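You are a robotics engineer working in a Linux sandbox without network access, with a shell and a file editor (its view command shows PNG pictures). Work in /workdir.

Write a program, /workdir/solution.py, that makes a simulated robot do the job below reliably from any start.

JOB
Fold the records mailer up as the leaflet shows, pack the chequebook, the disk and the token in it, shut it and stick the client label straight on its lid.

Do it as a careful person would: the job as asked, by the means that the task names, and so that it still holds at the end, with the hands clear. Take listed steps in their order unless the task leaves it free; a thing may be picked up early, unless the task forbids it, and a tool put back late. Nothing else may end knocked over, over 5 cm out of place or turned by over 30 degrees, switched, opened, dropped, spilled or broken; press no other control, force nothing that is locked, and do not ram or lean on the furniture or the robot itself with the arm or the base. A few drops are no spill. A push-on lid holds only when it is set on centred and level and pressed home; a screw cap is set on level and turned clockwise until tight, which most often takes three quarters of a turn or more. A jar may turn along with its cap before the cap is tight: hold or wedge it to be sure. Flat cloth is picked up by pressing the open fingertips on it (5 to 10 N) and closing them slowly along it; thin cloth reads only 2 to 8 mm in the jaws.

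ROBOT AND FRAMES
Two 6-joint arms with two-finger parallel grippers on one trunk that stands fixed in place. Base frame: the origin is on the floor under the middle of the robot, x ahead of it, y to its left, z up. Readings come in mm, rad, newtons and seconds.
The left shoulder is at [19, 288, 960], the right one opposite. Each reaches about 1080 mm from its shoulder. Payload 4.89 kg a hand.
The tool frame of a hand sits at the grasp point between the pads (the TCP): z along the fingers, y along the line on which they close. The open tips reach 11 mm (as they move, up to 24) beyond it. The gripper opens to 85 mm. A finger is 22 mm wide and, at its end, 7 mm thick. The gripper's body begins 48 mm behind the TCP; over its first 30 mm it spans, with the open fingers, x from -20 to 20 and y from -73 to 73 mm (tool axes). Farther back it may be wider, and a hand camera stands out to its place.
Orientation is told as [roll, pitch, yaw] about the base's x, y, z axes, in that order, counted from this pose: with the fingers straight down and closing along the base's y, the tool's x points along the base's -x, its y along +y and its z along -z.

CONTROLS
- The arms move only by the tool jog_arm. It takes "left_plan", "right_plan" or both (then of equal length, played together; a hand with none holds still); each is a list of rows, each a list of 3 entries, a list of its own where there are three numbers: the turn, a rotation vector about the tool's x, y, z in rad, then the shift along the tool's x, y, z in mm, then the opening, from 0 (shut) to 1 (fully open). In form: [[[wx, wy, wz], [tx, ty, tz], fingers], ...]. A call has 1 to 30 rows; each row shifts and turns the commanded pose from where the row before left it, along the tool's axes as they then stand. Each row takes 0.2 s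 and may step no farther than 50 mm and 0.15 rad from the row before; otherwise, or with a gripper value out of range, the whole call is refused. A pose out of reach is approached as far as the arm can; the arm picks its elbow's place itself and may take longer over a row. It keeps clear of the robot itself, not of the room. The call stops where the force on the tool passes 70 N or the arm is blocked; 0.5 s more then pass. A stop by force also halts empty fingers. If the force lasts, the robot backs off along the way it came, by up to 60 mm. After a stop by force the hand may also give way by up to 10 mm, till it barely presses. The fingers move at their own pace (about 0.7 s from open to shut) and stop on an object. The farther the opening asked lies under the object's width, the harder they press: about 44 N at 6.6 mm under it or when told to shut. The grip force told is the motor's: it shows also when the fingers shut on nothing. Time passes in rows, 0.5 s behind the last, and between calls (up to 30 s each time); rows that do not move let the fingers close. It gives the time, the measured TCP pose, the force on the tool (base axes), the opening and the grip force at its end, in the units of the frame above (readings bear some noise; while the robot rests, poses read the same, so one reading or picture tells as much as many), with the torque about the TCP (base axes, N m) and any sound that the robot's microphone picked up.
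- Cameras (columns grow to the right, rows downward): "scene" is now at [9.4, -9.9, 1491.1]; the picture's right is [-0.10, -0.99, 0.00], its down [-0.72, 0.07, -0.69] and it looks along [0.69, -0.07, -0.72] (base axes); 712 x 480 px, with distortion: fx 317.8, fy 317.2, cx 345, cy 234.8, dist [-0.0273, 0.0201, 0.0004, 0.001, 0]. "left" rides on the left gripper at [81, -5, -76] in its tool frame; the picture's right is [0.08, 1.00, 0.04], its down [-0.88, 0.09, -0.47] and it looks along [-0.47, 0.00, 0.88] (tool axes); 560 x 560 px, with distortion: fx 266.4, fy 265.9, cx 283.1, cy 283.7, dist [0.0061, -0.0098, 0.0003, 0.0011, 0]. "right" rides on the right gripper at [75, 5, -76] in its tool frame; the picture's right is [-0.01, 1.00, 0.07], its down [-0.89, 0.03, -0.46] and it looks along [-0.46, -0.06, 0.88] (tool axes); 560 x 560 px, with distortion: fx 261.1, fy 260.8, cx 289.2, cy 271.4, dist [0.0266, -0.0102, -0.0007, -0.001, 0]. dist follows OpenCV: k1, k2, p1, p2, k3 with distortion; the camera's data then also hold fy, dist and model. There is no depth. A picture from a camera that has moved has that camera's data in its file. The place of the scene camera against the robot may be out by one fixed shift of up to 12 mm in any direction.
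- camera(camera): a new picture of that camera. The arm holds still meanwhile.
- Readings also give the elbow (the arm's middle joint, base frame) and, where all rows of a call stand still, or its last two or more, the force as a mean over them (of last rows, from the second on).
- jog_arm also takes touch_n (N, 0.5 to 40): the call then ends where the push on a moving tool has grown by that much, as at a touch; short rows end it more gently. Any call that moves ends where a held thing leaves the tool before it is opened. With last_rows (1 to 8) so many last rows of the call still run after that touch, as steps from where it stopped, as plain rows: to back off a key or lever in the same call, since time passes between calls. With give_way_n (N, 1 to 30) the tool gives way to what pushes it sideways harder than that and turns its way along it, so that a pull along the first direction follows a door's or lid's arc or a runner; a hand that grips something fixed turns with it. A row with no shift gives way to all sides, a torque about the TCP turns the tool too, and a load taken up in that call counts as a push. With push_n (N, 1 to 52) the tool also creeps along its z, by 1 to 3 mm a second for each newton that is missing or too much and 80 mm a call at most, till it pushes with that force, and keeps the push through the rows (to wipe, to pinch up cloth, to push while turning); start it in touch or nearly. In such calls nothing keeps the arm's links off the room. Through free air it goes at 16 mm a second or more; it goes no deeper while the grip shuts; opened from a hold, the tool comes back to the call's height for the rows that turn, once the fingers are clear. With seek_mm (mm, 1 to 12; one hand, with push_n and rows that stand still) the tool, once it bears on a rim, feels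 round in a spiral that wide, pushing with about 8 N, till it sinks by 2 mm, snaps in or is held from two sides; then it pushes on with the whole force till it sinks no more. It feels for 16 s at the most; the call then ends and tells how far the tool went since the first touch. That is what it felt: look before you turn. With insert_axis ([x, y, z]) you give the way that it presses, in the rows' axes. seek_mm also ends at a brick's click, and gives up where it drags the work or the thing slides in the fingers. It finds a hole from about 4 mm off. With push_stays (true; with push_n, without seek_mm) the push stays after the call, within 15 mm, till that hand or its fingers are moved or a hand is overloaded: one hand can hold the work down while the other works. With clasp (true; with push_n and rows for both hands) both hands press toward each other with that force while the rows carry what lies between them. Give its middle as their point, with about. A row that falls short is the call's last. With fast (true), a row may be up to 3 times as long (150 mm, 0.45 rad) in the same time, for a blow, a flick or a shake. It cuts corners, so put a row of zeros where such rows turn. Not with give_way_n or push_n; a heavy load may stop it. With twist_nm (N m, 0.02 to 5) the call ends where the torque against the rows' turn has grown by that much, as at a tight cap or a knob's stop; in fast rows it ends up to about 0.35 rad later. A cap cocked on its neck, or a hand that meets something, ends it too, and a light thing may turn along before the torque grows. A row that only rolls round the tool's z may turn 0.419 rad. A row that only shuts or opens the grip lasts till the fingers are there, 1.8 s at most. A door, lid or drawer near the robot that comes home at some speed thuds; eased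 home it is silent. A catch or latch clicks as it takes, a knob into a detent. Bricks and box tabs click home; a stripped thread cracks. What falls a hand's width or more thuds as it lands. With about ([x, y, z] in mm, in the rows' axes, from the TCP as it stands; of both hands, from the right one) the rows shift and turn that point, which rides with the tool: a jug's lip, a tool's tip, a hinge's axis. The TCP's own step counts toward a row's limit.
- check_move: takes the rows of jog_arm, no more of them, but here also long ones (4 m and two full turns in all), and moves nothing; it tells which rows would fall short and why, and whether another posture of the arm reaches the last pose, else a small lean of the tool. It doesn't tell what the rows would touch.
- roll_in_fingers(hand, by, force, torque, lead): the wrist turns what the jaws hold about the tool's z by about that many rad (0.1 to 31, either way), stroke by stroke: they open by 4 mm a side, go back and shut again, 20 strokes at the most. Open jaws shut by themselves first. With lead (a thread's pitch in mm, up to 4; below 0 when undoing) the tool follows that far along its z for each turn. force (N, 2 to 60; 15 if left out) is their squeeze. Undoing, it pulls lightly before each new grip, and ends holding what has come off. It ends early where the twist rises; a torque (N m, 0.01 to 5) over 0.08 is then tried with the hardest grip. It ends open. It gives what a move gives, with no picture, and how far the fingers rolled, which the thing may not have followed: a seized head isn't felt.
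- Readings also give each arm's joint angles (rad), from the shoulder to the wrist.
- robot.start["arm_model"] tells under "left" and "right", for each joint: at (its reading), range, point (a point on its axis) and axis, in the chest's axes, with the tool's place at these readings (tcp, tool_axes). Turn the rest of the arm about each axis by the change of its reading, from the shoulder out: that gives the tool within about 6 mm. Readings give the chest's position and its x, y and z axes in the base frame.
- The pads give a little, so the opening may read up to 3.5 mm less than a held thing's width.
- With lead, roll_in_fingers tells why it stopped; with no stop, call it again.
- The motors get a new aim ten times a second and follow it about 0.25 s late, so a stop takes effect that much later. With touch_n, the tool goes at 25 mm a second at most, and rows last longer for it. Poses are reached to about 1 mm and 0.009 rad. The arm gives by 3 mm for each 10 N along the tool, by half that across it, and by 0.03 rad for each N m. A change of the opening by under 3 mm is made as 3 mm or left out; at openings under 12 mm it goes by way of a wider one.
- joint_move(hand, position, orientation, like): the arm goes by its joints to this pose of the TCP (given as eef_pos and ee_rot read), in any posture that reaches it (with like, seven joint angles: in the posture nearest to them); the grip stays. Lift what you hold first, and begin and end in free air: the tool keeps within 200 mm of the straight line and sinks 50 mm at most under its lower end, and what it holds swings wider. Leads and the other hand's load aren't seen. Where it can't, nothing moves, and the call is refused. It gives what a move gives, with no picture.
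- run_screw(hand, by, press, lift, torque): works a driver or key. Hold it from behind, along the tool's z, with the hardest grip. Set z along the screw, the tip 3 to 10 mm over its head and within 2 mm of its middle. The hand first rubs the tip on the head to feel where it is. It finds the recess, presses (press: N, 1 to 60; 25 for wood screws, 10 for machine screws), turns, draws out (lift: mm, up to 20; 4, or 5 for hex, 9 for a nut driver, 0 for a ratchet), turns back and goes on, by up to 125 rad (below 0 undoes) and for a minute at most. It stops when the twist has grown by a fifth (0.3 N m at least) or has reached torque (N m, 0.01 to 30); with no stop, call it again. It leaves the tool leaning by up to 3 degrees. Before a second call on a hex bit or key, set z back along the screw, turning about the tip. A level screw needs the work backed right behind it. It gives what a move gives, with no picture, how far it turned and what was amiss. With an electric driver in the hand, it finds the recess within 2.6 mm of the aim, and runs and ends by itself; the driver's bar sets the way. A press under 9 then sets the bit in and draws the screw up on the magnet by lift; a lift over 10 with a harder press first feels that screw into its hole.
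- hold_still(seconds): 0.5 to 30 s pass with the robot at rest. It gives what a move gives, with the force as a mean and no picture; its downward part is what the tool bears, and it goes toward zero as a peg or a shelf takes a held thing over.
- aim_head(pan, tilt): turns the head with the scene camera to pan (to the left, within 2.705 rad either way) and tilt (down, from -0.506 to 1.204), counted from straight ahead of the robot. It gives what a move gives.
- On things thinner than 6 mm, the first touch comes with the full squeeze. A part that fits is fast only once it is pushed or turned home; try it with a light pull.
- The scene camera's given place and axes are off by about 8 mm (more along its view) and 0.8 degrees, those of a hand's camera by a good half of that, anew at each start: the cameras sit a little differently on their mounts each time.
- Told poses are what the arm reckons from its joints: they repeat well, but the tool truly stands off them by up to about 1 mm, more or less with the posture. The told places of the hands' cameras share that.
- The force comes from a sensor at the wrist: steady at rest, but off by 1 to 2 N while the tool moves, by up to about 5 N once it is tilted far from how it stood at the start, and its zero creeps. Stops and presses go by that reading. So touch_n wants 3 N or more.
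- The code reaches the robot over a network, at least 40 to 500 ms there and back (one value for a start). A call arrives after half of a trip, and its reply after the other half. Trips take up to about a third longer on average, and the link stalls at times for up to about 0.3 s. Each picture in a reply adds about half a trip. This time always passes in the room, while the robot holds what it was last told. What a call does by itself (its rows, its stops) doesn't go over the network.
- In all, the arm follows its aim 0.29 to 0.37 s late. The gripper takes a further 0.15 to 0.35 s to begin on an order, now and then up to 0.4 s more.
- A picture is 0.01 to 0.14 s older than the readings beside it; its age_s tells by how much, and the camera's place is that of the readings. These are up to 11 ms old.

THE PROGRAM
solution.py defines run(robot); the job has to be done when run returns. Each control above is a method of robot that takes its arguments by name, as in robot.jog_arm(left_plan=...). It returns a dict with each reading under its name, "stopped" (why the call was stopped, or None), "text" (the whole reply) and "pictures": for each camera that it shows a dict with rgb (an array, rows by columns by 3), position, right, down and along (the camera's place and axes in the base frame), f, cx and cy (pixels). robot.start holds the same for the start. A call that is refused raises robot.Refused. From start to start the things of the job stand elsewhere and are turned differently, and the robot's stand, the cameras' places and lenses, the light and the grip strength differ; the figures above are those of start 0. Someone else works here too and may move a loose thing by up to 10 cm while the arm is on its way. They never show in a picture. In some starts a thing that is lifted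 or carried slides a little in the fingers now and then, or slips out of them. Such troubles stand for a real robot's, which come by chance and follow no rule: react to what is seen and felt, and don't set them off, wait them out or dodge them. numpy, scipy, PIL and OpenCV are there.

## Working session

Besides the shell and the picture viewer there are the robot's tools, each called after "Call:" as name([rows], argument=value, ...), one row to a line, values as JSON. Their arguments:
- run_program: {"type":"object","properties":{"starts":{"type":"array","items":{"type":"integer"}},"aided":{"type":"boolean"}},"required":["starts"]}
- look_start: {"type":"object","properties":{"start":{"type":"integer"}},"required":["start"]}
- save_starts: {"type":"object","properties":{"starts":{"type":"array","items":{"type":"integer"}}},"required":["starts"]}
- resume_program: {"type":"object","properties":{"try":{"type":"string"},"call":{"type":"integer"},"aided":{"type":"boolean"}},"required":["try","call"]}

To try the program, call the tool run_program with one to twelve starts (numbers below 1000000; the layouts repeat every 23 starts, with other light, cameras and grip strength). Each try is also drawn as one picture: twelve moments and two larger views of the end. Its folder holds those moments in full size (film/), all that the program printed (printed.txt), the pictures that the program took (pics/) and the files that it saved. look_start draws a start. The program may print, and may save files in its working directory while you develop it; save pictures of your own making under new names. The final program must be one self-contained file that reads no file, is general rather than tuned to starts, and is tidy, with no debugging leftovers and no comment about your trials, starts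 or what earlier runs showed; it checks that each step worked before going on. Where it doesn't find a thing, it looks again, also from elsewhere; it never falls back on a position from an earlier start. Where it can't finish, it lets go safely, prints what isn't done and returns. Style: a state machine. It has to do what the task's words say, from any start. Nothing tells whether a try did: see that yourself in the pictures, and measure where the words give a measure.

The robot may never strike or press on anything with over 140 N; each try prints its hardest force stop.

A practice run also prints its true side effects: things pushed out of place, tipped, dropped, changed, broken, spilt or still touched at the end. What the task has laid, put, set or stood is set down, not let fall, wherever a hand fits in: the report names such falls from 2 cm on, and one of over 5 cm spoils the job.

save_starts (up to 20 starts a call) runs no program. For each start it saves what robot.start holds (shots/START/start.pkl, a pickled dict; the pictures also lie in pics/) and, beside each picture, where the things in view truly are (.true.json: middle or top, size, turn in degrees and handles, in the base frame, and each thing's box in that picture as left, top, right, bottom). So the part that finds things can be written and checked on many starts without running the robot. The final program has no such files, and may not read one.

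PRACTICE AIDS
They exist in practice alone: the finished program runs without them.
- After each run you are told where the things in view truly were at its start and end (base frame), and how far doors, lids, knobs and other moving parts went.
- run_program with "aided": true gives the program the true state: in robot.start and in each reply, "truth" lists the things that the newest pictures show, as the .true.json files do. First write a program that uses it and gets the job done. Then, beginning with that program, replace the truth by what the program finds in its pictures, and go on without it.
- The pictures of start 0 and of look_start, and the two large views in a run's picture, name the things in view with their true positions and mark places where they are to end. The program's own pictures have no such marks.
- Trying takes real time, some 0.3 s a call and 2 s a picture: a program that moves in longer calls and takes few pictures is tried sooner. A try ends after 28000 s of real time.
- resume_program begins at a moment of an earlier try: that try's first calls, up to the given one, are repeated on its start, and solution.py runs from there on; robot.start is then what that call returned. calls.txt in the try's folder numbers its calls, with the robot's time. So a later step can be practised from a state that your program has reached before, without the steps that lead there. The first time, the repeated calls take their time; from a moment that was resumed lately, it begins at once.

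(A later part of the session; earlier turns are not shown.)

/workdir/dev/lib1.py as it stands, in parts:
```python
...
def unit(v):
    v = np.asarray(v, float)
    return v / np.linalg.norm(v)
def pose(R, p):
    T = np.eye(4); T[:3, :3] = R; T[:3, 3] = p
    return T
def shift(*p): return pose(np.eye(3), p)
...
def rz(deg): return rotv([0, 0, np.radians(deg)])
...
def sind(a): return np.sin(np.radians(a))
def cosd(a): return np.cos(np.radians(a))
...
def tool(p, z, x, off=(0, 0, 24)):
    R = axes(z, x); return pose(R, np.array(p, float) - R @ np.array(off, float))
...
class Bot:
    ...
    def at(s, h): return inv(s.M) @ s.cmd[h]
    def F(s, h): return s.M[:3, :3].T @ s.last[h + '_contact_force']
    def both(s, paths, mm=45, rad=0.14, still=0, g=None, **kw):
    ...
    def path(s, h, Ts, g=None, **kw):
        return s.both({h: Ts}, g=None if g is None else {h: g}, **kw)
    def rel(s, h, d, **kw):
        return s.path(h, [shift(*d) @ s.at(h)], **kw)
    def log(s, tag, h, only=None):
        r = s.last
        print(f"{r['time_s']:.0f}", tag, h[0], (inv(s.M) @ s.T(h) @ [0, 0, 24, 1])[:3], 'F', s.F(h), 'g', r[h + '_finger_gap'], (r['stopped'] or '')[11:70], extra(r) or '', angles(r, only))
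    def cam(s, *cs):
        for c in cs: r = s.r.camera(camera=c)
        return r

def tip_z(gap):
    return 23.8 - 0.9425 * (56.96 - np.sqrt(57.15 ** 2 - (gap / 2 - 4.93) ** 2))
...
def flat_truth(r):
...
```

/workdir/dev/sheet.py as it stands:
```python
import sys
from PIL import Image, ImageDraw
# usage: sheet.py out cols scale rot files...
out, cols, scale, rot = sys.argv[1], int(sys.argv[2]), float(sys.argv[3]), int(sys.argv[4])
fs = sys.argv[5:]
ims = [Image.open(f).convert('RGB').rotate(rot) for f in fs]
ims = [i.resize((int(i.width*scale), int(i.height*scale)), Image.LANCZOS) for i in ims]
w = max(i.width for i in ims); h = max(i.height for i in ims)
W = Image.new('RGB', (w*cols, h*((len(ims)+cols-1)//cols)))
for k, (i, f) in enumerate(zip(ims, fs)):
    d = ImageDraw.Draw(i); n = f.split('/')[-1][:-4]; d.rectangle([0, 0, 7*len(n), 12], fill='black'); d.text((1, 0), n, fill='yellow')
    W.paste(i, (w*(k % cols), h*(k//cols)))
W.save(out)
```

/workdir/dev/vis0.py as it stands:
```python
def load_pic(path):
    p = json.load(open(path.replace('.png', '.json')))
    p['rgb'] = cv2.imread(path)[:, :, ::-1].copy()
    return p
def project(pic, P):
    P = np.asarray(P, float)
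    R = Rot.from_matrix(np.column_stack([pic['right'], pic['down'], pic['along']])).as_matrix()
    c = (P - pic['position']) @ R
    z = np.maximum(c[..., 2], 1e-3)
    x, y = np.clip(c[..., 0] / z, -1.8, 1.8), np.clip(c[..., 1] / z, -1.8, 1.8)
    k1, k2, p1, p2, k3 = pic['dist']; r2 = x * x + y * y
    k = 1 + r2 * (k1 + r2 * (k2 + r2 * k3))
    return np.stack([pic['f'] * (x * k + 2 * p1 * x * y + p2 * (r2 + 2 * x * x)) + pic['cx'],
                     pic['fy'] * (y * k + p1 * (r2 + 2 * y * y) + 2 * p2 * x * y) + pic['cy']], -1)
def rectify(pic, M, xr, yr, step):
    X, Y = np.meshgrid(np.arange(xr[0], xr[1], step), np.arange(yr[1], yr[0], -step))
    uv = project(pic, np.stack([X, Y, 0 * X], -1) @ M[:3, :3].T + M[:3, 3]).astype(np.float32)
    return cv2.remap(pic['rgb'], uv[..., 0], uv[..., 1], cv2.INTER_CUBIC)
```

View /workdir/start0/pics/000_scene.png

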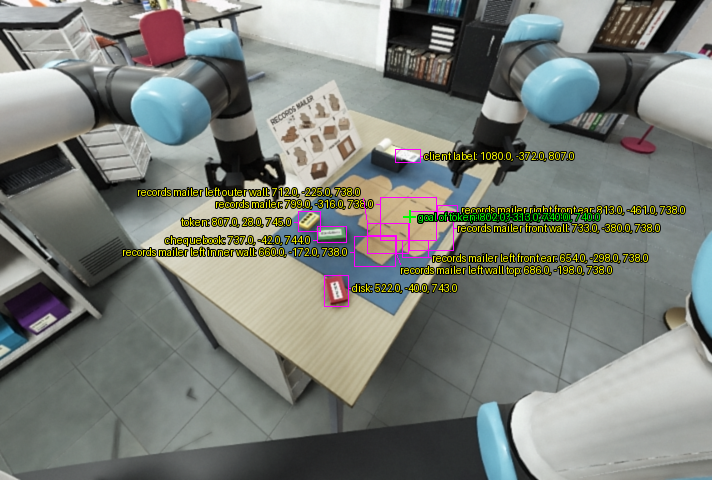

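```bash
cd /workdir && ls tmp runs/004_start0/pics | head -120; cat dev/e5.py dev/e6.py
```

```text
runs/004_start0/pics:
000_left.json
000_left.png
000_right.json
000_right.png
000_scene.json
000_scene.png
002_right.json
002_right.png
004_right.json
004_right.png
007_right.json
007_right.png
009_right.json
009_right.png
012_right.json
012_right.png
014_right.json
014_right.png
016_right.json
016_right.png
019_right.json
019_right.png
021_right.json
021_right.png
022_left.json
022_left.png
023_scene.json
023_scene.png

tmp:
a.png
b.png
sheet0.png
sheet1.png
t.py
def run(robot):
    b = Bot(robot, pose(rz(-36), [778, -176, 735]))
    b.path('right', [tool((0, 40, 120), (0, 0, -1), (0, -1, 0)), tool((0, 40, 8), (0, 0, -1), (0, -1, 0), (0, 0, 11))], g=1); b.log('above', 'right')
    b.rel('right', [0, 0, -20], mm=2, touch_n=3); b.log('touch', 'right')
    b.rel('right', [0, 0, -1.5], still=3); b.log('press', 'right')
    for i in range(4):
        b.rel('right', [0, -20, 0], mm=10); b.log('drag', 'right')
    b.rel('right', [0, 0, 80]); b.log('up', 'right')
    print(truth(b.last)['blue desk pad'])
    m = truth(b.last)['records mailer']
    b.M = pose(rz(m['yaw']), [*m['centre'][:2], 735])
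    z = unit([0, 1, -0.6]); x = (-1, 0, 0)
    b.path('right', [tool((30, -170, 80), z, x), tool((30, -160, -12), z, x), tool((30, -115, -12), z, x)], g=0); b.log('under', 'right')
    b.cam('right')
    pt = lambda a, r=55: tool((30, -59 - r * cosd(a) - 1.5 * sind(a), 1.5 + r * sind(a) - 1.5 * cosd(a)), z, x, (0, 7, 24))
    for a in (10, 20, 40, 60):
        b.path('right', [pt(k) for k in range(0, a + 1, 5)], still=4); b.log(f'at {a}', 'right')
        b.path('right', [pt(k) for k in range(a, -6, -5)], still=3); b.log('rel', 'right')
    b.cam('right', 'scene')
import time
def run(robot):
    t0 = time.time()
    b = Bot(robot, pose(rz(-36), [778, -176, 735]))
    F = lambda: truth(b.last)['records mailer front wall']['now']
    b.rel('left', [0, 0, 0], still=6, push_n=25, push_stays=True, insert_axis=(b.cmd['left'][:3, :3].T @ [0, 0, -1]).tolist()); b.log('push', 'left')
    S = shift(-25, 0, 0.5) @ b.at('right')
    S = shift(-30, 0, 0) @ S
    for top in (20, 20, 20):
        b.path('right', [shift(0, 0, 5) @ b.at('right'), shift(0, 0, 5) @ S, S]); b.log('clear', 'right')
        b.rel('right', [0, 14, 0], mm=5); b.log('edge', 'right')
        T0 = b.at('right')
        arc = lambda a, r: shift(0, 68 - r * cosd(a), r * sind(a)) @ T0
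        b.path('right', [arc(a, 68 - a / 20) for a in range(5, 11, 5)]); b.log('arc', 'right')
        b.path('right', [arc(a, 68 - a / 20) for a in range(15, top + 1, 5)]); b.log('arc', 'right'); b.log('', 'left')
        b.rel('right', [0, -30, 0]); b.log('away', 'right')
        if F() > 3: break
    else: return
    print('wall', time.time() - t0)
    z = unit([0, 1, -1]); x = (-1, 0, 0)
    if F() < 11:
        b.path('right', [shift(0, 0, 5) @ S, S]); b.rel('right', [0, 13, 0], mm=5); b.log('edge', 'right')
        T0 = b.at('right'); a0 = F()
        arc = lambda a, r: shift(0, 68 * cosd(a0) - r * cosd(a), r * sind(a) - 68 * sind(a0)) @ T0
        b.path('right', [arc(a, 68) for a in range(15, 51, 5)]); b.log('arc2', 'right')
        b.rel('right', [0, -50, 0]); b.log('away', 'right')
    if F() < 11: return
    b.path('right', [tool((30, -150, 40), z, x), tool((30, -140, 1), z, x, (0, -7, 24)), tool((30, -125, 1), z, x, (0, -7, 24))]); b.log('scoop', 'right')
    pt = lambda a, r=55: tool((30, -59 - r * cosd(a) - 1.5 * sind(a), 1.5 + r * sind(a) - 1.5 * cosd(a)), z, x, (0, 7 if a < 135 else 0, 24))
    for a in (40, 60, 90, 120):
        b.path('right', [pt(k) for k in range(20, a + 1, 10)], still=4); b.log(f'at {a}', 'right')
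        b.path('right', [pt(k) for k in range(a, 19, -20)] + [pt(12, 70)], still=1); b.log('rel', 'right')
    b.rel('left', [0, 0, 10]); b.log('lift', 'left')
    print('wall', time.time() - t0)
    for i in range(2):
        b.last = robot.hold_still(seconds=10); b.log('wait', 'right')
    print('wall', time.time() - t0)
    b.cam('left')
    print('wall', time.time() - t0)
```

```bash
cd /workdir && python3 dev/sheet.py tmp/a.png 2 1.3 0 runs/004_start0/pics/002_right.png runs/004_start0/pics/012_right.png runs/004_start0/pics/014_right.png runs/004_start0/pics/021_right.png
```

```text
(no output)
```

View /workdir/tmp/a.png

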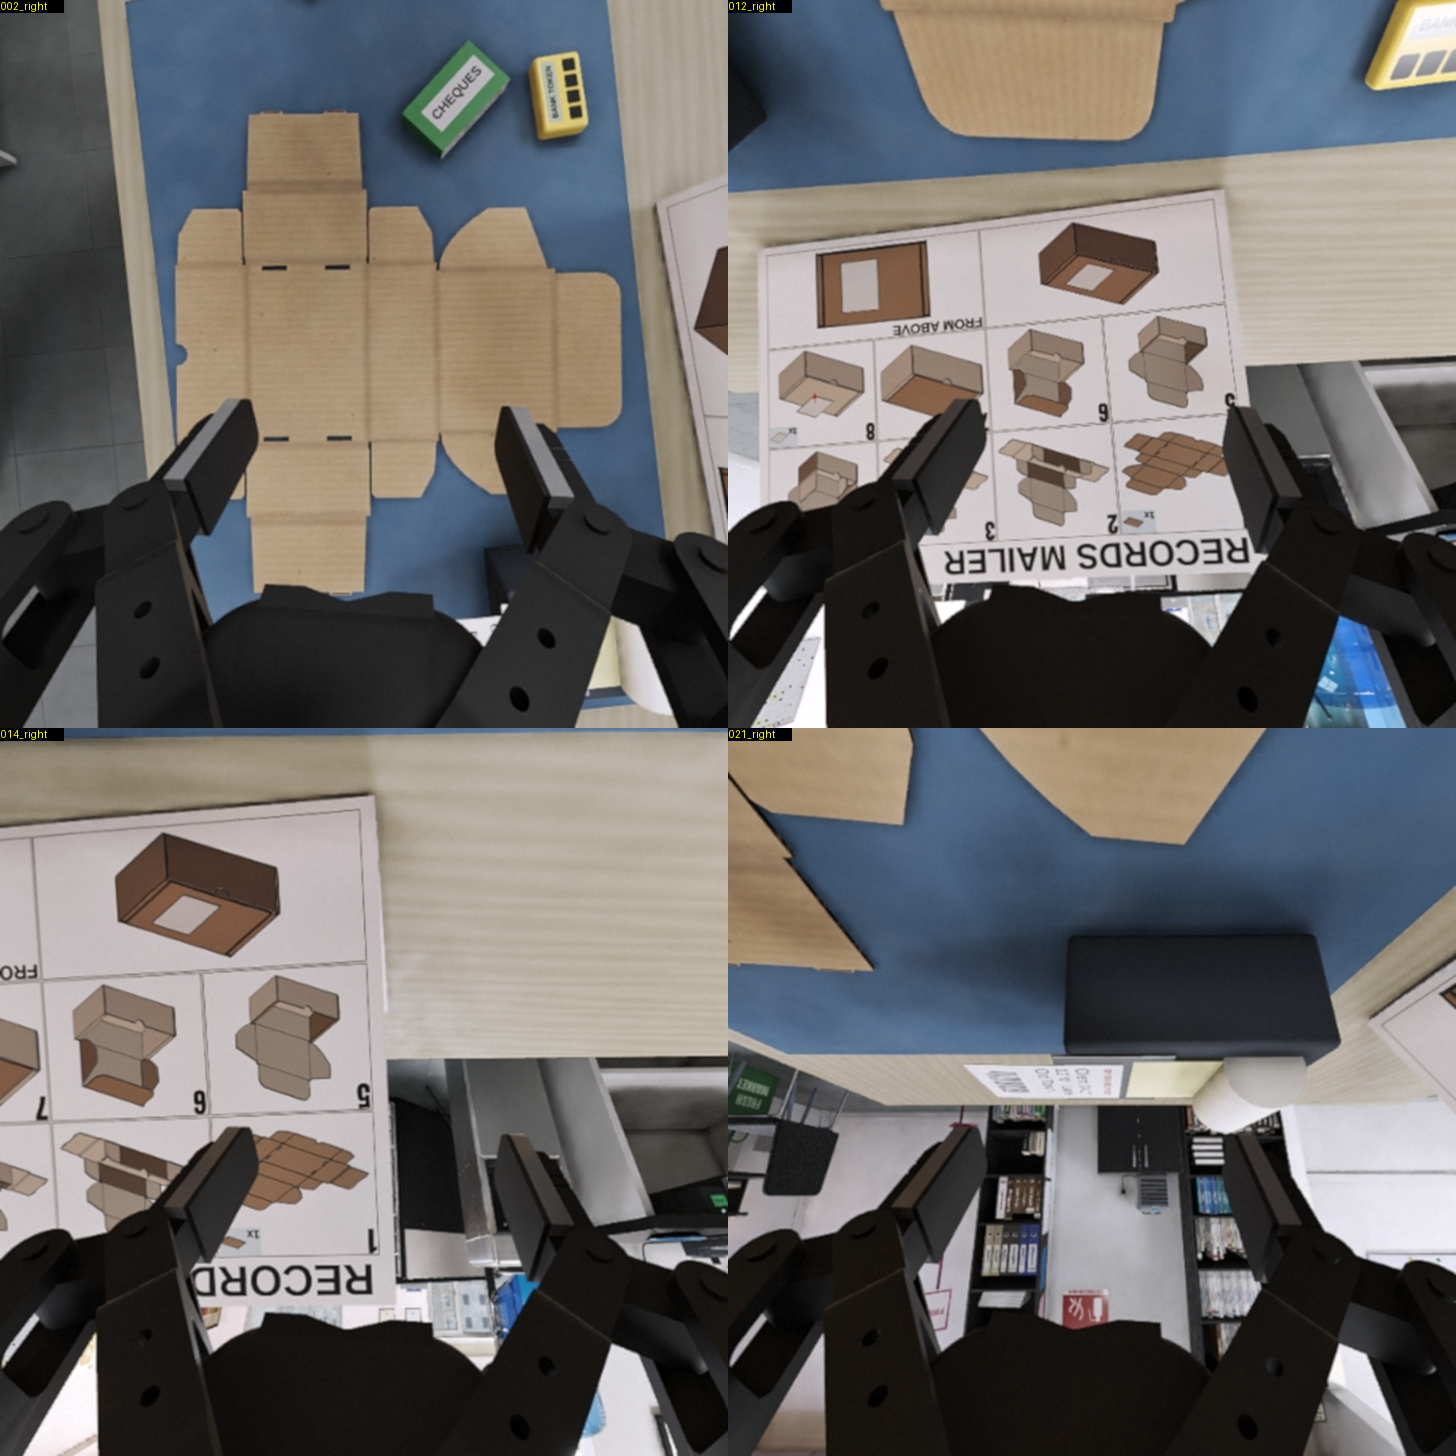

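```bash
cd /workdir && cat > dev/e8.py <<'EOF'
def run(robot):
    b = Bot(robot, flat_truth(robot.start))
    zl = unit([1, -0.4, -1.2]); D = (0, 0, -1); X = (0, -1, 0)
    lead = (-11, 0, 23.8)
    b.both({'left': [tool((-50, 45, 120), zl, (-1, 0, 0)), tool((-50, 45, 20), zl, (-1, 0, 0))],
            'right': [tool((40, -135, 150), D, X, lead), tool((40, -133, 6), D, X, lead)]}, g={'left': 0, 'right': 0})
    b.cam('right')
    b.rel('left', [0, 0, -20], mm=3, touch_n=3); b.log('touch', 'left')
    b.rel('right', [0, 0, -10], mm=2, touch_n=3); b.log('touch', 'right')
    z0 = (b.at('right') @ [*lead, 1])[2]
    b.rel('left', [0, 0, 0], still=6, push_n=25, push_stays=True, insert_axis=(b.cmd['left'][:3, :3].T @ [0, 0, -1]).tolist()); b.log('push', 'left')
    P = lambda u, z: tool((40, -59 - u, z0 + z), D, X, lead)
    b.path('right', [P(74, 0.7), P(61, 0.7)], mm=5); b.log('edge', 'right')
    b.path('right', [P(68 * cosd(a) - 7, 0.7 + 68 * sind(a)) for a in range(5, 36, 5)]); b.log('arc', 'right')
    A = lambda a, r=52: P(r * cosd(a) + 1.5 * sind(a), 1.5 + r * sind(a) - 1.5 * cosd(a))
    for top in (90, 110, 130, 150, 165, 178):
        b.path('right', [A(a) for a in list(range(90, top, 10)) + [top]], mm=15, still=3); b.log(f'at {top}', 'right')
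        stop = np.linalg.norm(b.F('right')) > 22
        b.path('right', [A(a) for a in range(top, 89, -20)] + [A(90), P(66, 45)], mm=25); b.log('rel', 'right')
        if stop: break
    b.cam('right', 'left')
EOF
cat dev/lib1.py dev/e8.py > solution.py
```

```text
(no output)
```

Call:
run_program(starts=[12], aided=true)

```text
start 12: the program ran to its end; ended at 54 s after 21 calls; force stops 0; side effects: records is still touched; picture: runs/014_start12/film.png
truly, at the start (base frame, mm): records mailer middle [778.0, -176.0, 736.0], turned -36.0 degrees; chequebook middle [682.0, 89.0, 743.0], turned -70.0 degrees; records mailer inside top [780.0, -173.0, 738.0], turned -36.0 degrees; disk middle [529.0, 32.0, 743.0], turned -143.0 degrees; token middle [751.0, 164.0, 743.0], turned 28.0 degrees; client label middle [1051.0, -231.0, 805.0], turned -42.0 degrees; records mailer front wall middle [723.0, -251.0, 736.0], turned to 0.0 degrees (shut 90.0, open 0.0); records mailer left front ear middle [632.0, -183.0, 736.0], turned to -0.0 degrees (shut 90.0, open 0.0); records mailer right front ear middle [816.0, -317.0, 736.0], turned to -0.0 degrees (shut 90.0, open 0.0); records mailer left outer wall middle [677.0, -102.0, 736.0], turned to 0.0 degrees (shut 90.0, open 0.0); records mailer right outer wall middle [879.0, -250.0, 736.0], turned to 0.0 degrees (shut 90.0, open 0.0); records mailer left wall top middle [646.0, -80.0, 736.0], turned to -0.0 degrees (shut 90.0, open 0.0); records mailer right wall top middle [910.0, -272.0, 736.0], turned to -0.0 degrees (shut 90.0, open 0.0); records mailer left inner wall middle [616.0, -58.0, 736.0], turned to -0.0 degrees (shut 90.0, open 0.0); records mailer back wall middle [833.0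, -100.0, 736.0], turned to -0.0 degrees (shut 90.0, open 0.0); blue desk pad middle [838.0, -101.0, 733.0], turned -42.0 degrees
truly, at the end (base frame, mm): records mailer middle [782.0, -175.0, 736.0], turned -34.0 degrees; chequebook middle [683.0, 88.0, 743.0], turned -69.0 degrees; records mailer inside top [784.0, -171.0, 738.0], turned -34.0 degrees; disk middle [529.0, 32.0, 743.0], turned -143.0 degrees; client label middle [1051.0, -231.0, 805.0], turned -42.0 degrees; records mailer left back ear middle [739.0, -35.0, 736.0], turned to 0.0 degrees (shut 90.0, open 0.0); records mailer back wall middle [834.0, -97.0, 736.0], turned to 0.0 degrees (shut 90.0, open 0.0); records mailer left outer wall middle [678.0, -104.0, 736.0], turned to 0.0 degrees (shut 90.0, open 0.0); blue desk pad middle [838.0, -102.0, 733.0], turned -42.0 degrees; records mailer front wall middle [730.0, -252.0, 737.0], turned to 1.2 degrees (shut 90.0, open 0.0); records mailer left wall top middle [646.0, -83.0, 736.0], turned to -0.0 degrees (shut 90.0, open 0.0); records mailer right front ear middle [825.0, -314.0, 737.0], turned to 0.0 degrees (shut 90.0, open 0.0); records mailer left lid wing middle [798.0, 38.0, 736.0], turned to 0.0 degrees (shut 90.0, open 0.0); records mailer left inner wall middle [615.0, -63.0, 736.0], turned to -0.0 degrees (shut 90.0, open 0.0); records mailer lid middle [885.0, -21.0, 736.0], turned to -0.0 degrees (shut 90.0, open 0.0); records mailer left front ear middle [636.0, -187.0, 737.0], turned to 0.0 degrees (shut 90.0, open 0.0)
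truly, parts that move: records mailer front wall turns from 90 (shut) to 0 (open) degrees: 0 at the start, 0 to 1.2 on the way, 1.2 at the end; records mailer left front ear turns from 90 (shut) to 0 (open) degrees: -0 at the start, -0 to -0 on the way, 0 at the end; records mailer right front ear turns from 90 (shut) to 0 (open) degrees: -0 at the start, -0 to -0 on the way, 0 at the end; records mailer left outer wall turns from 90 (shut) to 0 (open) degrees: 0 at the start, 0 to 0 on the way, 0 at the end; records mailer right outer wall turns from 90 (shut) to 0 (open) degrees: 0 at the start, 0 to 0.1 on the way, 0.1 at the end; records mailer left wall top turns from 90 (shut) to 0 (open) degrees: -0 at the start, -0 to -0 on the way, -0 at the end; records mailer right wall top turns from 90 (shut) to 0 (open) degrees: -0 at the start, -0 to -0 on the way, -0 at the end; records mailer left inner wall turns from 90 (shut) to 0 (open) degrees: -0 at the start, -0 to -0 on the way, -0 at the end
6 touch l [-50.4  45.3  10.8] F [-0.2 -0.7  2.6] g 0.0 row 5 (left hand): the force on the tool changed by as much  M[778, -176, 736] y-36 t0 
8 touch r [  39.6 -144.4   -0.3] F [0.3 0.1 0.8] g 0.0 row 5 (right hand): the force on the tool changed by as muc  M[778, -176, 736] y-36 t0 
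10 push l [-50.8  45.4   9.5] F [-4.3 -1.8 25.3] g 0.0   M[778, -176, 736] y-36 t0 
12 edge r [  41.5 -135.1    1.7] F [  3.  -12.4   2.2] g 0.0   M[781, -175, 736] y-35 t0 
15 arc r [  39.9 -119.1   40.3] F [-0.2 -0.1 -0.4] g 0.0   M[782, -174, 736] y-34 t0 F=1
18 at 90 r [ 40.7 -71.5  53. ] F [ 0.  -0.4  0.2] g 0.0   M[782, -174, 736] y-34 t0 F=1
20 rel r [  40.2 -135.6   44.7] F [-0.2  0.2  0.3] g 0.0   M[782, -174, 736] y-34 t0 F=1
23 at 110 r [ 40.5 -53.5  50.9] F [-0.4 -0.5  0.4] g 0.0   M[782, -174, 736] y-34 t0 F=1
26 rel r [  40.3 -136.    44.9] F [-0.1  0.1  0.2] g 0.0   M[782, -174, 736] y-34 t0 F=1
29 at 130 r [ 41.  -37.8  42.5] F [ 0.  -0.4  0.3] g 0.0   M[782, -174, 736] y-34 t0 F=1
31 rel r [  40.1 -135.7   45.3] F [ 0.1  0.1 -0.1] g 0.0   M[782, -174, 736] y-34 t0 F=1
35 at 150 r [ 40.4 -25.4  29.2] F [-0.  -0.1  0.4] g 0.0   M[782, -174, 736] y-34 t0 F=1
38 rel r [  40.2 -136.2   44.8] F [-0.1  0.   0.4] g 0.0   M[782, -174, 736] y-34 t0 F=1
42 at 165 r [ 40.9 -19.5  16.7] F [-0.  -0.5  0.5] g 0.0   M[782, -174, 736] y-34 t0 F=1
45 rel r [  40.2 -135.7   44.6] F [-0.1  0.2  0. ] g 0.0   M[782, -174, 736] y-34 t0 F=1
49 at 178 r [ 40.4 -17.3   5.2] F [-0.2 -0.3  0.2] g 0.0   M[782, -174, 736] y-34 t0 F=1
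52 rel r [  39.9 -135.7   45.4] F [ 0.   0.1 -0.1] g 0.0   M[782, -174, 736] y-34 t0 F=1
```

```bash
cd /workdir && cat > dev/e9.py <<'EOF'
def run(robot):
    b = Bot(robot, flat_truth(robot.start))
    z = (sind(35), 0, -cosd(35)); off = (11, 0, tip_z(55))
    b.path('right', [tool((-78, 0, 100), z, (-1, 0, 0), off), tool((-84, 0, 8), z, (-1, 0, 0), off)], g=55 / 85)
    b.cam('right')
    b.rel('right', [0, 0, -12], mm=3, touch_n=3); b.log('touch', 'right')
    b.rel('right', [0, 0, -2]); b.log('press', 'right')
    b.rel('right', [0, 0, 0], g=32 / 85); b.log('grip', 'right')
    b.rel('right', [0, 0, 6]); b.log('lift', 'right')
    b.rel('right', [0, 0, 30], mm=10); b.log('lift', 'right')
    b.rel('right', [0, 0, -30], mm=10); b.log('lower', 'right')
    T = b.at('right')
    b.path('right', [pose(rz(a), [0, -a, 0]) @ T for a in (5, 10, 15, 20)]); b.log('turn', 'right')
    b.path('right', [shift(0, -90, 0) @ T], mm=20); b.log('moved', 'right')
    b.rel('right', [0, 0, -3]); b.rel('right', [0, 0, 0], g=55 / 85); b.rel('right', [0, 0, 100]); b.log('up', 'right')
    b.cam('right')
    b.last = robot.hold_still(seconds=0.5)
    b.M = flat_truth(b.last)
    zl = unit([1, -0.4, -1.2]); X = (-1, 0, 0); D = unit([0, 1, -1])
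    lead = (0, 7, 23.8)
    P = lambda u, z, D=D: tool((40, -59 - u, z), D, X, lead)
    b.both({'left': [tool((-50, 45, 120), zl, (-1, 0, 0)), tool((-50, 45, 20), zl, (-1, 0, 0))],
            'right': [P(90, 100), P(90, -4)]}, g={'left': 0, 'right': 0})
    b.cam('right')
    b.rel('left', [0, 0, -20], mm=3, touch_n=3); b.log('touch', 'left')
    b.rel('left', [0, 0, 0], still=6, push_n=25, push_stays=True, insert_axis=(b.cmd['left'][:3, :3].T @ [0, 0, -1]).tolist()); b.log('push', 'left')
    A = lambda a, r=52: P(r * cosd(a) + 1.5 * sind(a), 1.5 + r * sind(a) - 1.5 * cosd(a), unit([0, np.interp(a, [90, 150], [1, -0.05]), -1]))
    b.path('right', [A(a) for a in range(0, 90, 10)], mm=15)
    for top in (90, 110, 130, 150, 165, 178):
        b.path('right', [A(a) for a in list(range(90, top, 10)) + [top]], mm=15, still=3); b.log(f'at {top}', 'right')
        stop = np.linalg.norm(b.F('right')) > 22
        b.path('right', [A(a) for a in range(top, 89, -20)] + [A(90), P(66, 45)], mm=25); b.log('rel', 'right')
        if stop: break
    b.cam('right', 'left')
EOF
cat dev/lib1.py dev/e9.py > solution.py
```

```text
(no output)
```

Call:
run_program(starts=[12], aided=true)

```text
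start 12: the program ran to its end; ended at 81 s after 34 calls; force stops 0; side effects: records is still touched; picture: runs/015_start12/film.png
truly, at the start (base frame, mm): records mailer middle [778.0, -176.0, 736.0], turned -36.0 degrees; chequebook middle [682.0, 89.0, 743.0], turned -70.0 degrees; records mailer inside top [780.0, -173.0, 738.0], turned -36.0 degrees; disk middle [529.0, 32.0, 743.0], turned -143.0 degrees; token middle [751.0, 164.0, 743.0], turned 28.0 degrees; client label middle [1051.0, -231.0, 805.0], turned -42.0 degrees; records mailer front wall middle [723.0, -251.0, 736.0], turned to 0.0 degrees (shut 90.0, open 0.0); records mailer left front ear middle [632.0, -183.0, 736.0], turned to -0.0 degrees (shut 90.0, open 0.0); records mailer right front ear middle [816.0, -317.0, 736.0], turned to -0.0 degrees (shut 90.0, open 0.0); records mailer left outer wall middle [677.0, -102.0, 736.0], turned to 0.0 degrees (shut 90.0, open 0.0); records mailer right outer wall middle [879.0, -250.0, 736.0], turned to 0.0 degrees (shut 90.0, open 0.0); records mailer left wall top middle [646.0, -80.0, 736.0], turned to -0.0 degrees (shut 90.0, open 0.0); records mailer right wall top middle [910.0, -272.0, 736.0], turned to -0.0 degrees (shut 90.0, open 0.0); records mailer left inner wall middle [616.0, -58.0, 736.0], turned to -0.0 degrees (shut 90.0, open 0.0); records mailer back wall middle [833.0, -100.0, 736.0], turned to -0.0 degrees (shut 90.0, open 0.0); blue desk pad middle [838.0, -101.0, 733.0], turned -42.0 degrees
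truly, at the end (base frame, mm): records mailer middle [732.0, -246.0, 736.0], turned -34.0 degrees; chequebook middle [666.0, 91.0, 743.0], turned -87.0 degrees; records mailer inside top [735.0, -243.0, 738.0], turned -34.0 degrees; disk middle [529.0, 31.0, 743.0], turned -143.0 degrees; token middle [751.0, 163.0, 743.0], turned 28.0 degrees; client label middle [1052.0, -231.0, 805.0], turned -42.0 degrees; records mailer left back ear middle [689.0, -107.0, 736.0], turned to 0.0 degrees (shut 90.0, open 0.0); records mailer left outer wall middle [628.0, -177.0, 736.0], turned to 0.0 degrees (shut 90.0, open 0.0); records mailer back wall middle [784.0, -169.0, 736.0], turned to 0.0 degrees (shut 90.0, open 0.0); records mailer front wall middle [700.0, -295.0, 771.0], turned to 90.5 degrees (shut 90.0, open 0.0); records mailer right front ear middle [780.0, -369.0, 770.0], turned to -38.7 degrees (shut 90.0, open 0.0); records mailer left wall top middle [597.0, -156.0, 736.0], turned to -0.0 degrees (shut 90.0, open 0.0); records mailer left front ear middle [601.0, -249.0, 770.0], turned to -38.7 degrees (shut 90.0, open 0.0); records mailer left lid wing middle [748.0, -34.0, 736.0], turned to 0.0 degrees (shut 90.0, open 0.0); records mailer left inner wall middle [566.0, -135.0, 736.0], turned to -0.0 degrees (shut 90.0, open 0.0); blue desk pad middle [839.0, -102.0, 733.0], turned -42.0 degrees
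truly, parts that move: records mailer front wall turns from 90 (shut) to 0 (open) degrees: 0 at the start, 0 to 161.1 on the way, 90.5 at the end; records mailer left front ear turns from 90 (shut) to 0 (open) degrees: -0 at the start, -77.1 to -0 on the way, -38.7 at the end; records mailer right front ear turns from 90 (shut) to 0 (open) degrees: -0 at the start, -77.1 to 0.6 on the way, -38.7 at the end; records mailer left outer wall turns from 90 (shut) to 0 (open) degrees: 0 at the start, 0 to 0 on the way, 0 at the end; records mailer right outer wall turns from 90 (shut) to 0 (open) degrees: 0 at the start, 0 to 0.1 on the way, 0 at the end; records mailer left wall top turns from 90 (shut) to 0 (open) degrees: -0 at the start, -0 to -0 on the way, -0 at the end; records mailer right wall top turns from 90 (shut) to 0 (open) degrees: -0 at the start, -0 to 0.7 on the way, 0.7 at the end; records mailer left inner wall turns from 90 (shut) to 0 (open) degrees: -0 at the start, -0 to -0 on the way, -0 at the end
5 touch r [-72.7   0.1   4.6] F [-2.  -0.5 -0.8] g 55.1 row 4 (right hand): the force on the tool changed by as muc  M[778, -176, 736] y-36 t0 
6 press r [-72.4   0.2   4.7] F [-1.7 -1.2  2.5] g 55.1   M[778, -176, 736] y-36 t0 
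9 grip r [-73.5   1.1   6.4] F [-2.8 -0.2  6.7] g 36.7   M[780, -176, 736] y-36 t0 
10 lift r [-72.6   0.    8.3] F [-1.1 -0.5 -2.4] g 36.7   M[780, -177, 738] y-36 t0 
12 lift r [-72.7   0.   38.3] F [-1.3 -0.4 -2.1] g 36.7   M[779, -177, 760] y-36 t6 
13 lower r [-72.8   0.3   8.7] F [-0.9  0.1 -1. ] g 36.7   M[780, -177, 737] y-36 t1 
15 turn r [-68.  -44.4   8.9] F [-0.8  0.2 -1.9] g 36.7   M[769, -193, 738] y-16 t1 
17 moved r [-72.1 -89.4   8.6] F [-1.3  0.1 -2. ] g 36.7   M[728, -250, 738] y-36 t0 
22 up r [-72.2 -89.9 105.7] F [-0.9 -0.4 -1.9] g 54.7   M[727, -249, 736] y-36 t0 
30 touch l [-50.6  45.   10.6] F [-0.2 -0.8  3.2] g 0.0 row 6 (left hand): the force on the tool changed by as much  M[727, -249, 736] y-36 t0 RFe=1
32 push l [-50.5  45.1   9.5] F [-5.2 -0.5 25.9] g 0.0   M[727, -249, 736] y-36 t0 RFe=1
38 at 90 r [ 40.3 -66.   48.8] F [ 2.3 -3.2  0.4] g 0.0   M[731, -245, 736] y-34 t0 F=82 RFe=1
41 rel r [  40.  -129.6   39.2] F [ 1.5 -0.2 -0.2] g 0.0   M[731, -246, 736] y-34 t0 F=41 RFe=1
44 at 110 r [ 40.4 -49.2  46.1] F [ 2.1 -3.2  0.4] g 0.0   M[732, -246, 736] y-34 t0 F=101 RFe=1
46 rel r [  40.2 -129.7   39.3] F [ 1.1 -0.1 -0.6] g 0.0   M[732, -246, 736] y-34 t0 F=52 RFe=1
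50 at 130 r [ 40.7 -34.   39.7] F [ 0.9 -3.9 -0.2] g 0.0   M[732, -246, 736] y-34 t0 F=121 RFe=1
53 rel r [  40.6 -130.3   39.3] F [ 1.4  0.1 -0.4] g 0.0   M[732, -246, 736] y-34 t0 F=64 RFe=1
58 at 150 r [ 40.7 -23.8  30.9] F [-1.7 -6.5  4.7] g 0.0   M[732, -246, 736] y-34 t0 F=140 LFe=-10 RFe=-10 RT=1
62 rel r [  40.1 -130.7   39.6] F [ 1.6  0.2 -0.4] g 0.0   M[732, -246, 736] y-34 t0 F=76 LFe=-1 RFe=-1
67 at 165 r [ 40.8 -18.2  23.2] F [-3.7 -7.1 14.2] g 0.0   M[732, -246, 736] y-34 t0 F=150 LFe=-40 RFe=-40 RT=1
71 rel r [  40.4 -130.3   39.5] F [ 1.6  0.2 -0.5] g 0.0   M[732, -246, 736] y-34 t0 F=84 LFe=-20 RFe=-20
76 at 178 r [ 40.6 -15.2  15.7] F [-6.1 -5.9 23.7] g 0.0   M[732, -246, 736] y-34 t0 F=161 LFe=-77 RFe=-77 RBe=1 RT=1
79 rel r [  40.6 -131.1   39.5] F [ 1.3  0.1 -0.7] g 0.0   M[732, -246, 736] y-34 t0 F=90 LFe=-39 RFe=-39
```

```bash
cd /workdir && cat > dev/layouts.py <<'EOF'
import json, pickle
exec(open('/workdir/dev/lib1.py').read())
def layout(n):
    d = {}
    for c in ('scene', 'left', 'right'):
        for t in json.load(open(f'/workdir/shots/{n}/pics/000_{c}.true.json'))['things']: d[t['name']] = t
    return d
HALF = [(0,-127),(87.5,-127),(116,-122.5),(141,-108.5),(141,-65),(90,-61),(160,-59.5),(167,-55.5),(236,-52.5),(236,52.5),(167,55.5),(160,59.5),(90,61),(141,65),(141,108.5),(116,122.5),(80,128),(115,144),(139.5,178),(139.5,214),(80,235),(75.5,243),(75.5,285),(55,304),(0,304)]
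OUT = np.array(HALF + [(-x, y) for x, y in HALF[::-1]], float)
def rect(c, s, yaw): return np.array([[-1,-1],[1,-1],[1,1],[-1,1]]) * np.array(s[:2]) / 2 @ rz(yaw)[:2,:2].T + np.array(c[:2])
def draw(n, extra=()):
    d = layout(n); im = np.full((330, 330, 3), 255, np.uint8)
    def poly(P, col, fill=True):
        q = np.round(np.c_[130 - P[:,1]/4.5, 325 - P[:,0]/4.5]).astype(np.int32)
        cv2.fillPoly(im, [q], col) if fill else cv2.polylines(im, [q], True, col)
    L = d['client label']; R = rz(L['yaw'])[:2,:2]; l = np.array(L['centre'][:2]); pc = l - R @ [246, 43]
    poly(rect(pc + R @ [30,140], (1400,800), L['yaw']), (190,220,230)); poly(rect(pc, (740,470), L['yaw']), (170,110,60))
    poly(rect(l + R @ [-256,329+60], (420,100), L['yaw']), (120,120,120)); poly(rect(l + R @ [0,73], (75,140), L['yaw']), (0,0,0))
    m = d['records mailer']; poly(OUT @ rz(m['yaw'])[:2,:2].T + m['centre'][:2], (100,150,190))
    for k, col in (('chequebook',(0,160,0)),('disk',(0,0,200)),('token',(0,220,240))):
        if k in d: poly(rect(d[k]['centre'], d[k]['size'], d[k]['yaw']), col)
    for y in (420,-420): poly(rect((60,y),(60,60),0), (0,0,0))
    for P in extra: poly(P, (255,0,255), False)
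    cv2.putText(im, str(n), (3,15), 0, 0.5, (0,0,0))
    return im, pc, L['yaw']
if __name__ == '__main__':
    ims = []
    for n in range(23):
        im, pc, yaw = draw(n); ims.append(im); m = layout(n)['records mailer']
        print(n, pc.round(), yaw, 'blank in pad', (rz(-yaw)[:2,:2] @ (m['centre'][:2] - pc)).round(), m['yaw'] - yaw)
    ims.append(ims[0] * 0)
    cv2.imwrite('/workdir/tmp/a.png', np.vstack([np.hstack(ims[i:i+6]) for i in range(0, 24, 6)]))
EOF
python3 dev/layouts.py
```

```text
0 [ 864. -247.] -40.0 blank in pad [ -5. -95.] -6.0
1 [ 852. -409.] -48.0 blank in pad [  62. -114.] 2.0
2 [ 863. -220.] -40.0 blank in pad [ -2. -95.] -4.0
3 [ 867. -216.] -42.0 blank in pad [  2. -94.] -6.0
4 [ 798. -431.] -52.0 blank in pad [  4. -96.] -14.0
5 [ 817. -405.] -50.0 blank in pad [ -2. -91.] 0.0
6 [ 870. -256.] -39.0 blank in pad [  5. -96.] 19.0
7 [ 812. -193.] -8.0 blank in pad [  4. -96.] 6.0
8 [ 808. -382.] -48.0 blank in pad [  2. -90.] -7.0
9 [ 848. -154.] -38.0 blank in pad [  4. -92.] 2.0
10 [ 869. -308.] -41.0 blank in pad [  4. -99.] 10.0
11 [ 817. -374.] -49.0 blank in pad [  0. -90.] 10.0
12 [839. -98.] -42.0 blank in pad [  6. -99.] 6.0
13 [ 836. -320.] -42.0 blank in pad [ -1. -99.] -14.0
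14 [ 866. -207.] -43.0 blank in pad [  3. -96.] -3.0
15 [ 857. -380.] -45.0 blank in pad [  8. -96.] 7.0
16 [ 868. -356.] -49.0 blank in pad [  51. -103.] 18.0
17 [ 849. -246.] -40.0 blank in pad [  1. -92.] 5.0
18 [ 838. -295.] -47.0 blank in pad [ -2. -94.] -10.0
19 [ 867. -303.] -50.0 blank in pad [  2. -89.] -2.0
20 [ 831. -366.] -50.0 blank in pad [ 33. -55.] 1.0
21 [ 794. -403.] -45.0 blank in pad [  4. -96.] 4.0
22 [ 831. -183.] -4.0 blank in pad [  2. -89.] 3.0
```

View /workdir/tmp/a.png

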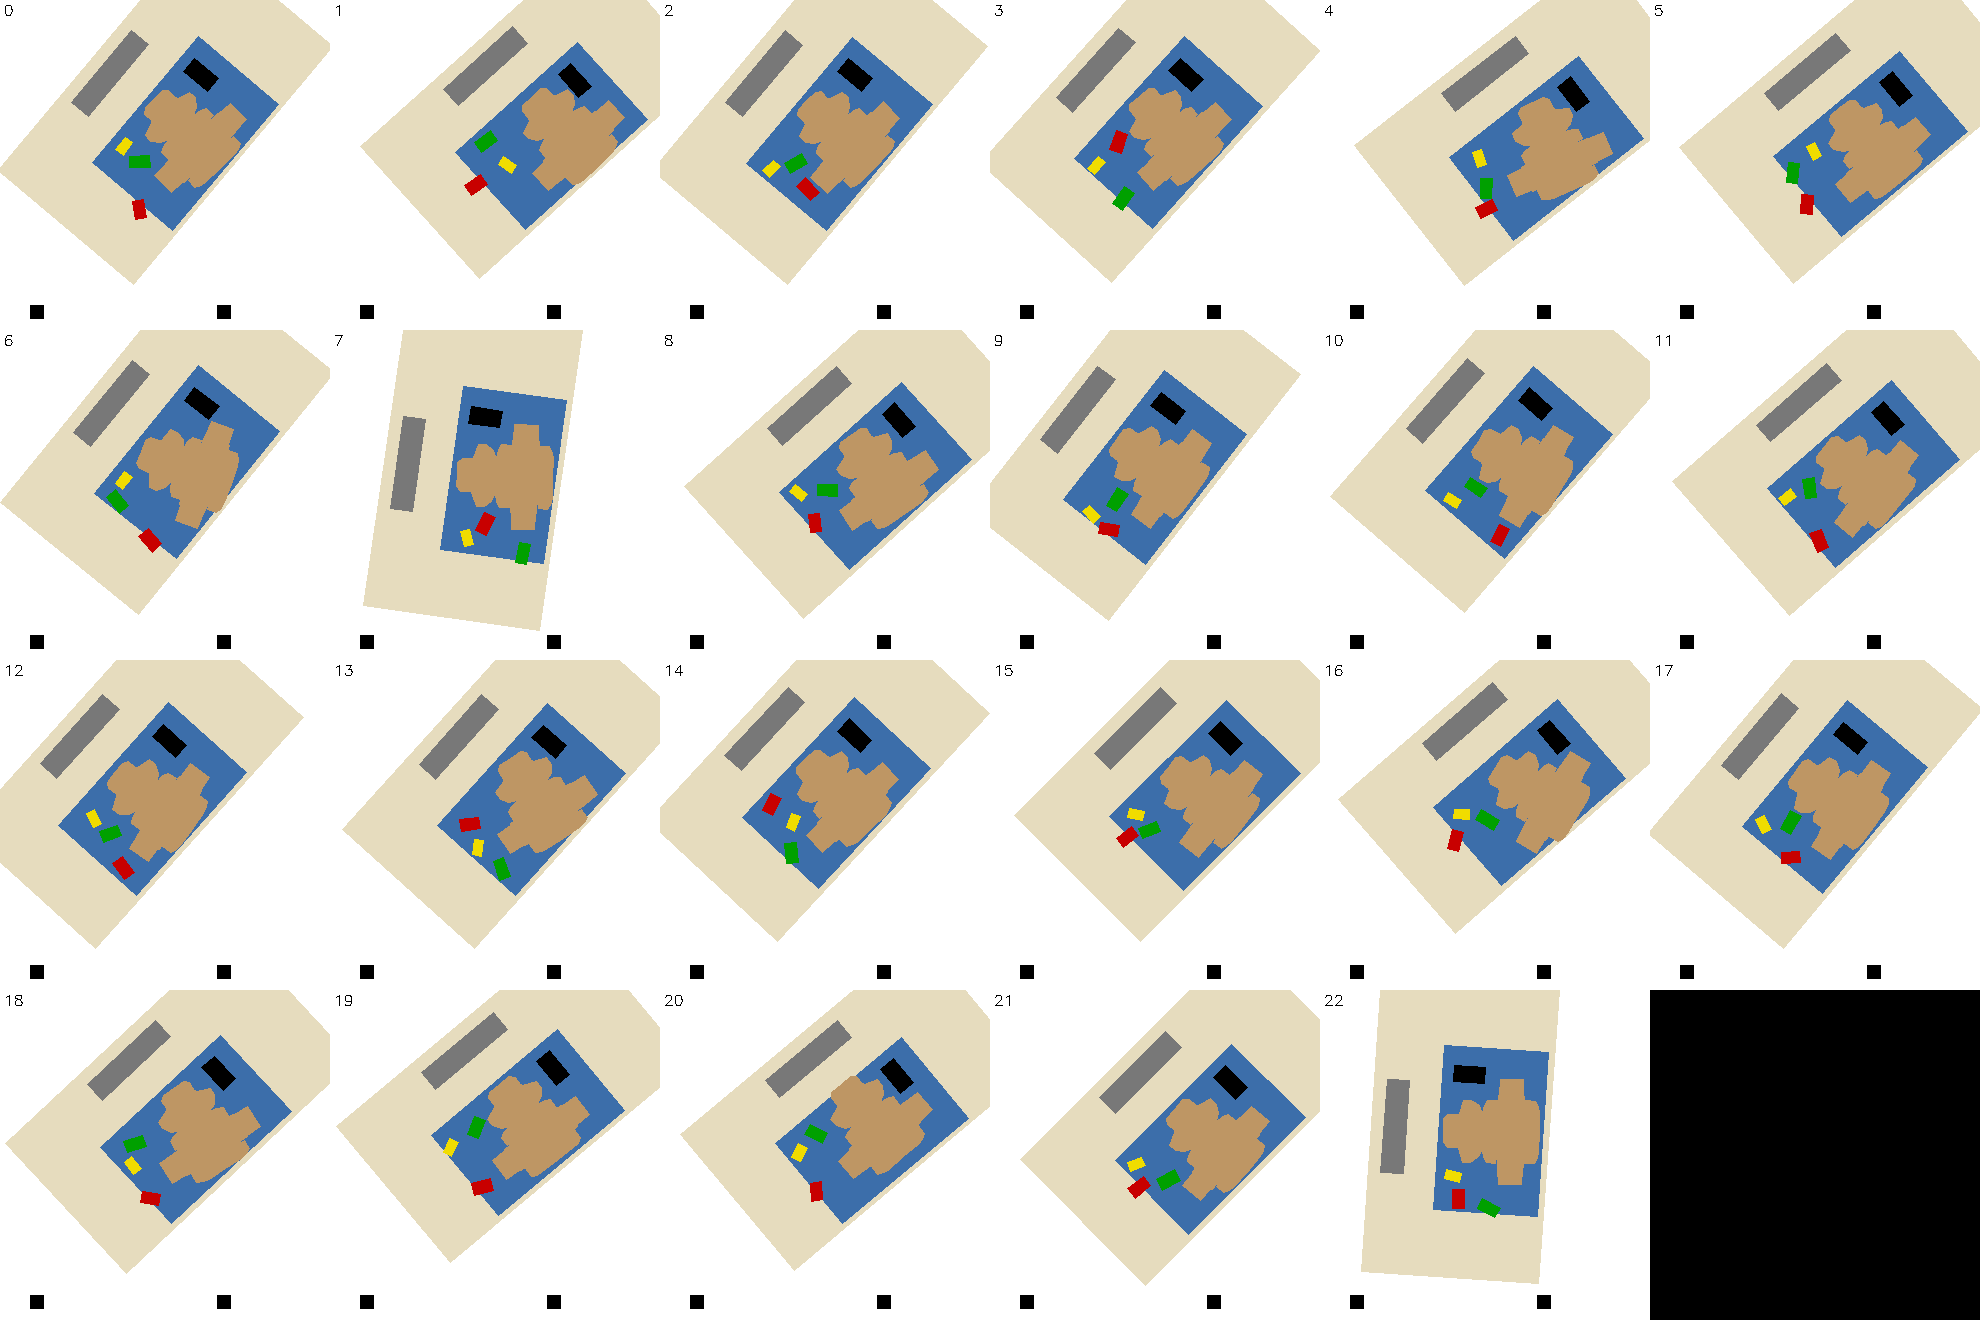

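```bash
cd /workdir && cat > tmp/t.py <<'EOF'
exec(open('dev/layouts.py').read().split("if __name__")[0]); exec(open('dev/vis0.py').read())
ims=[]
for n in range(23):
    d=layout(n); L=d['client label']; pc=np.array(L['centre'][:2])-rz(L['yaw'])[:2,:2]@[246,43]
    M=pose(rz(L['yaw']),[*pc,L['centre'][2]-74])
    im=rectify(load_pic(f'shots/{n}/pics/000_scene.png'),M,(-800,450),(-350,650),4.5)
    for x in (-600,-500,-400): cv2.line(im,(int((x+800)/4.5),0),(int((x+800)/4.5),6),(255,0,0))
    cv2.putText(im,str(n),(3,20),0,0.6,(255,0,0),2); ims.append(im)
ims.append(ims[0]*0)
cv2.imwrite('tmp/a.png',np.vstack([np.hstack(ims[i:i+6]) for i in range(0,24,6)])[:,:,::-1])
EOF
python3 tmp/t.py
```

```text
(no output)
```

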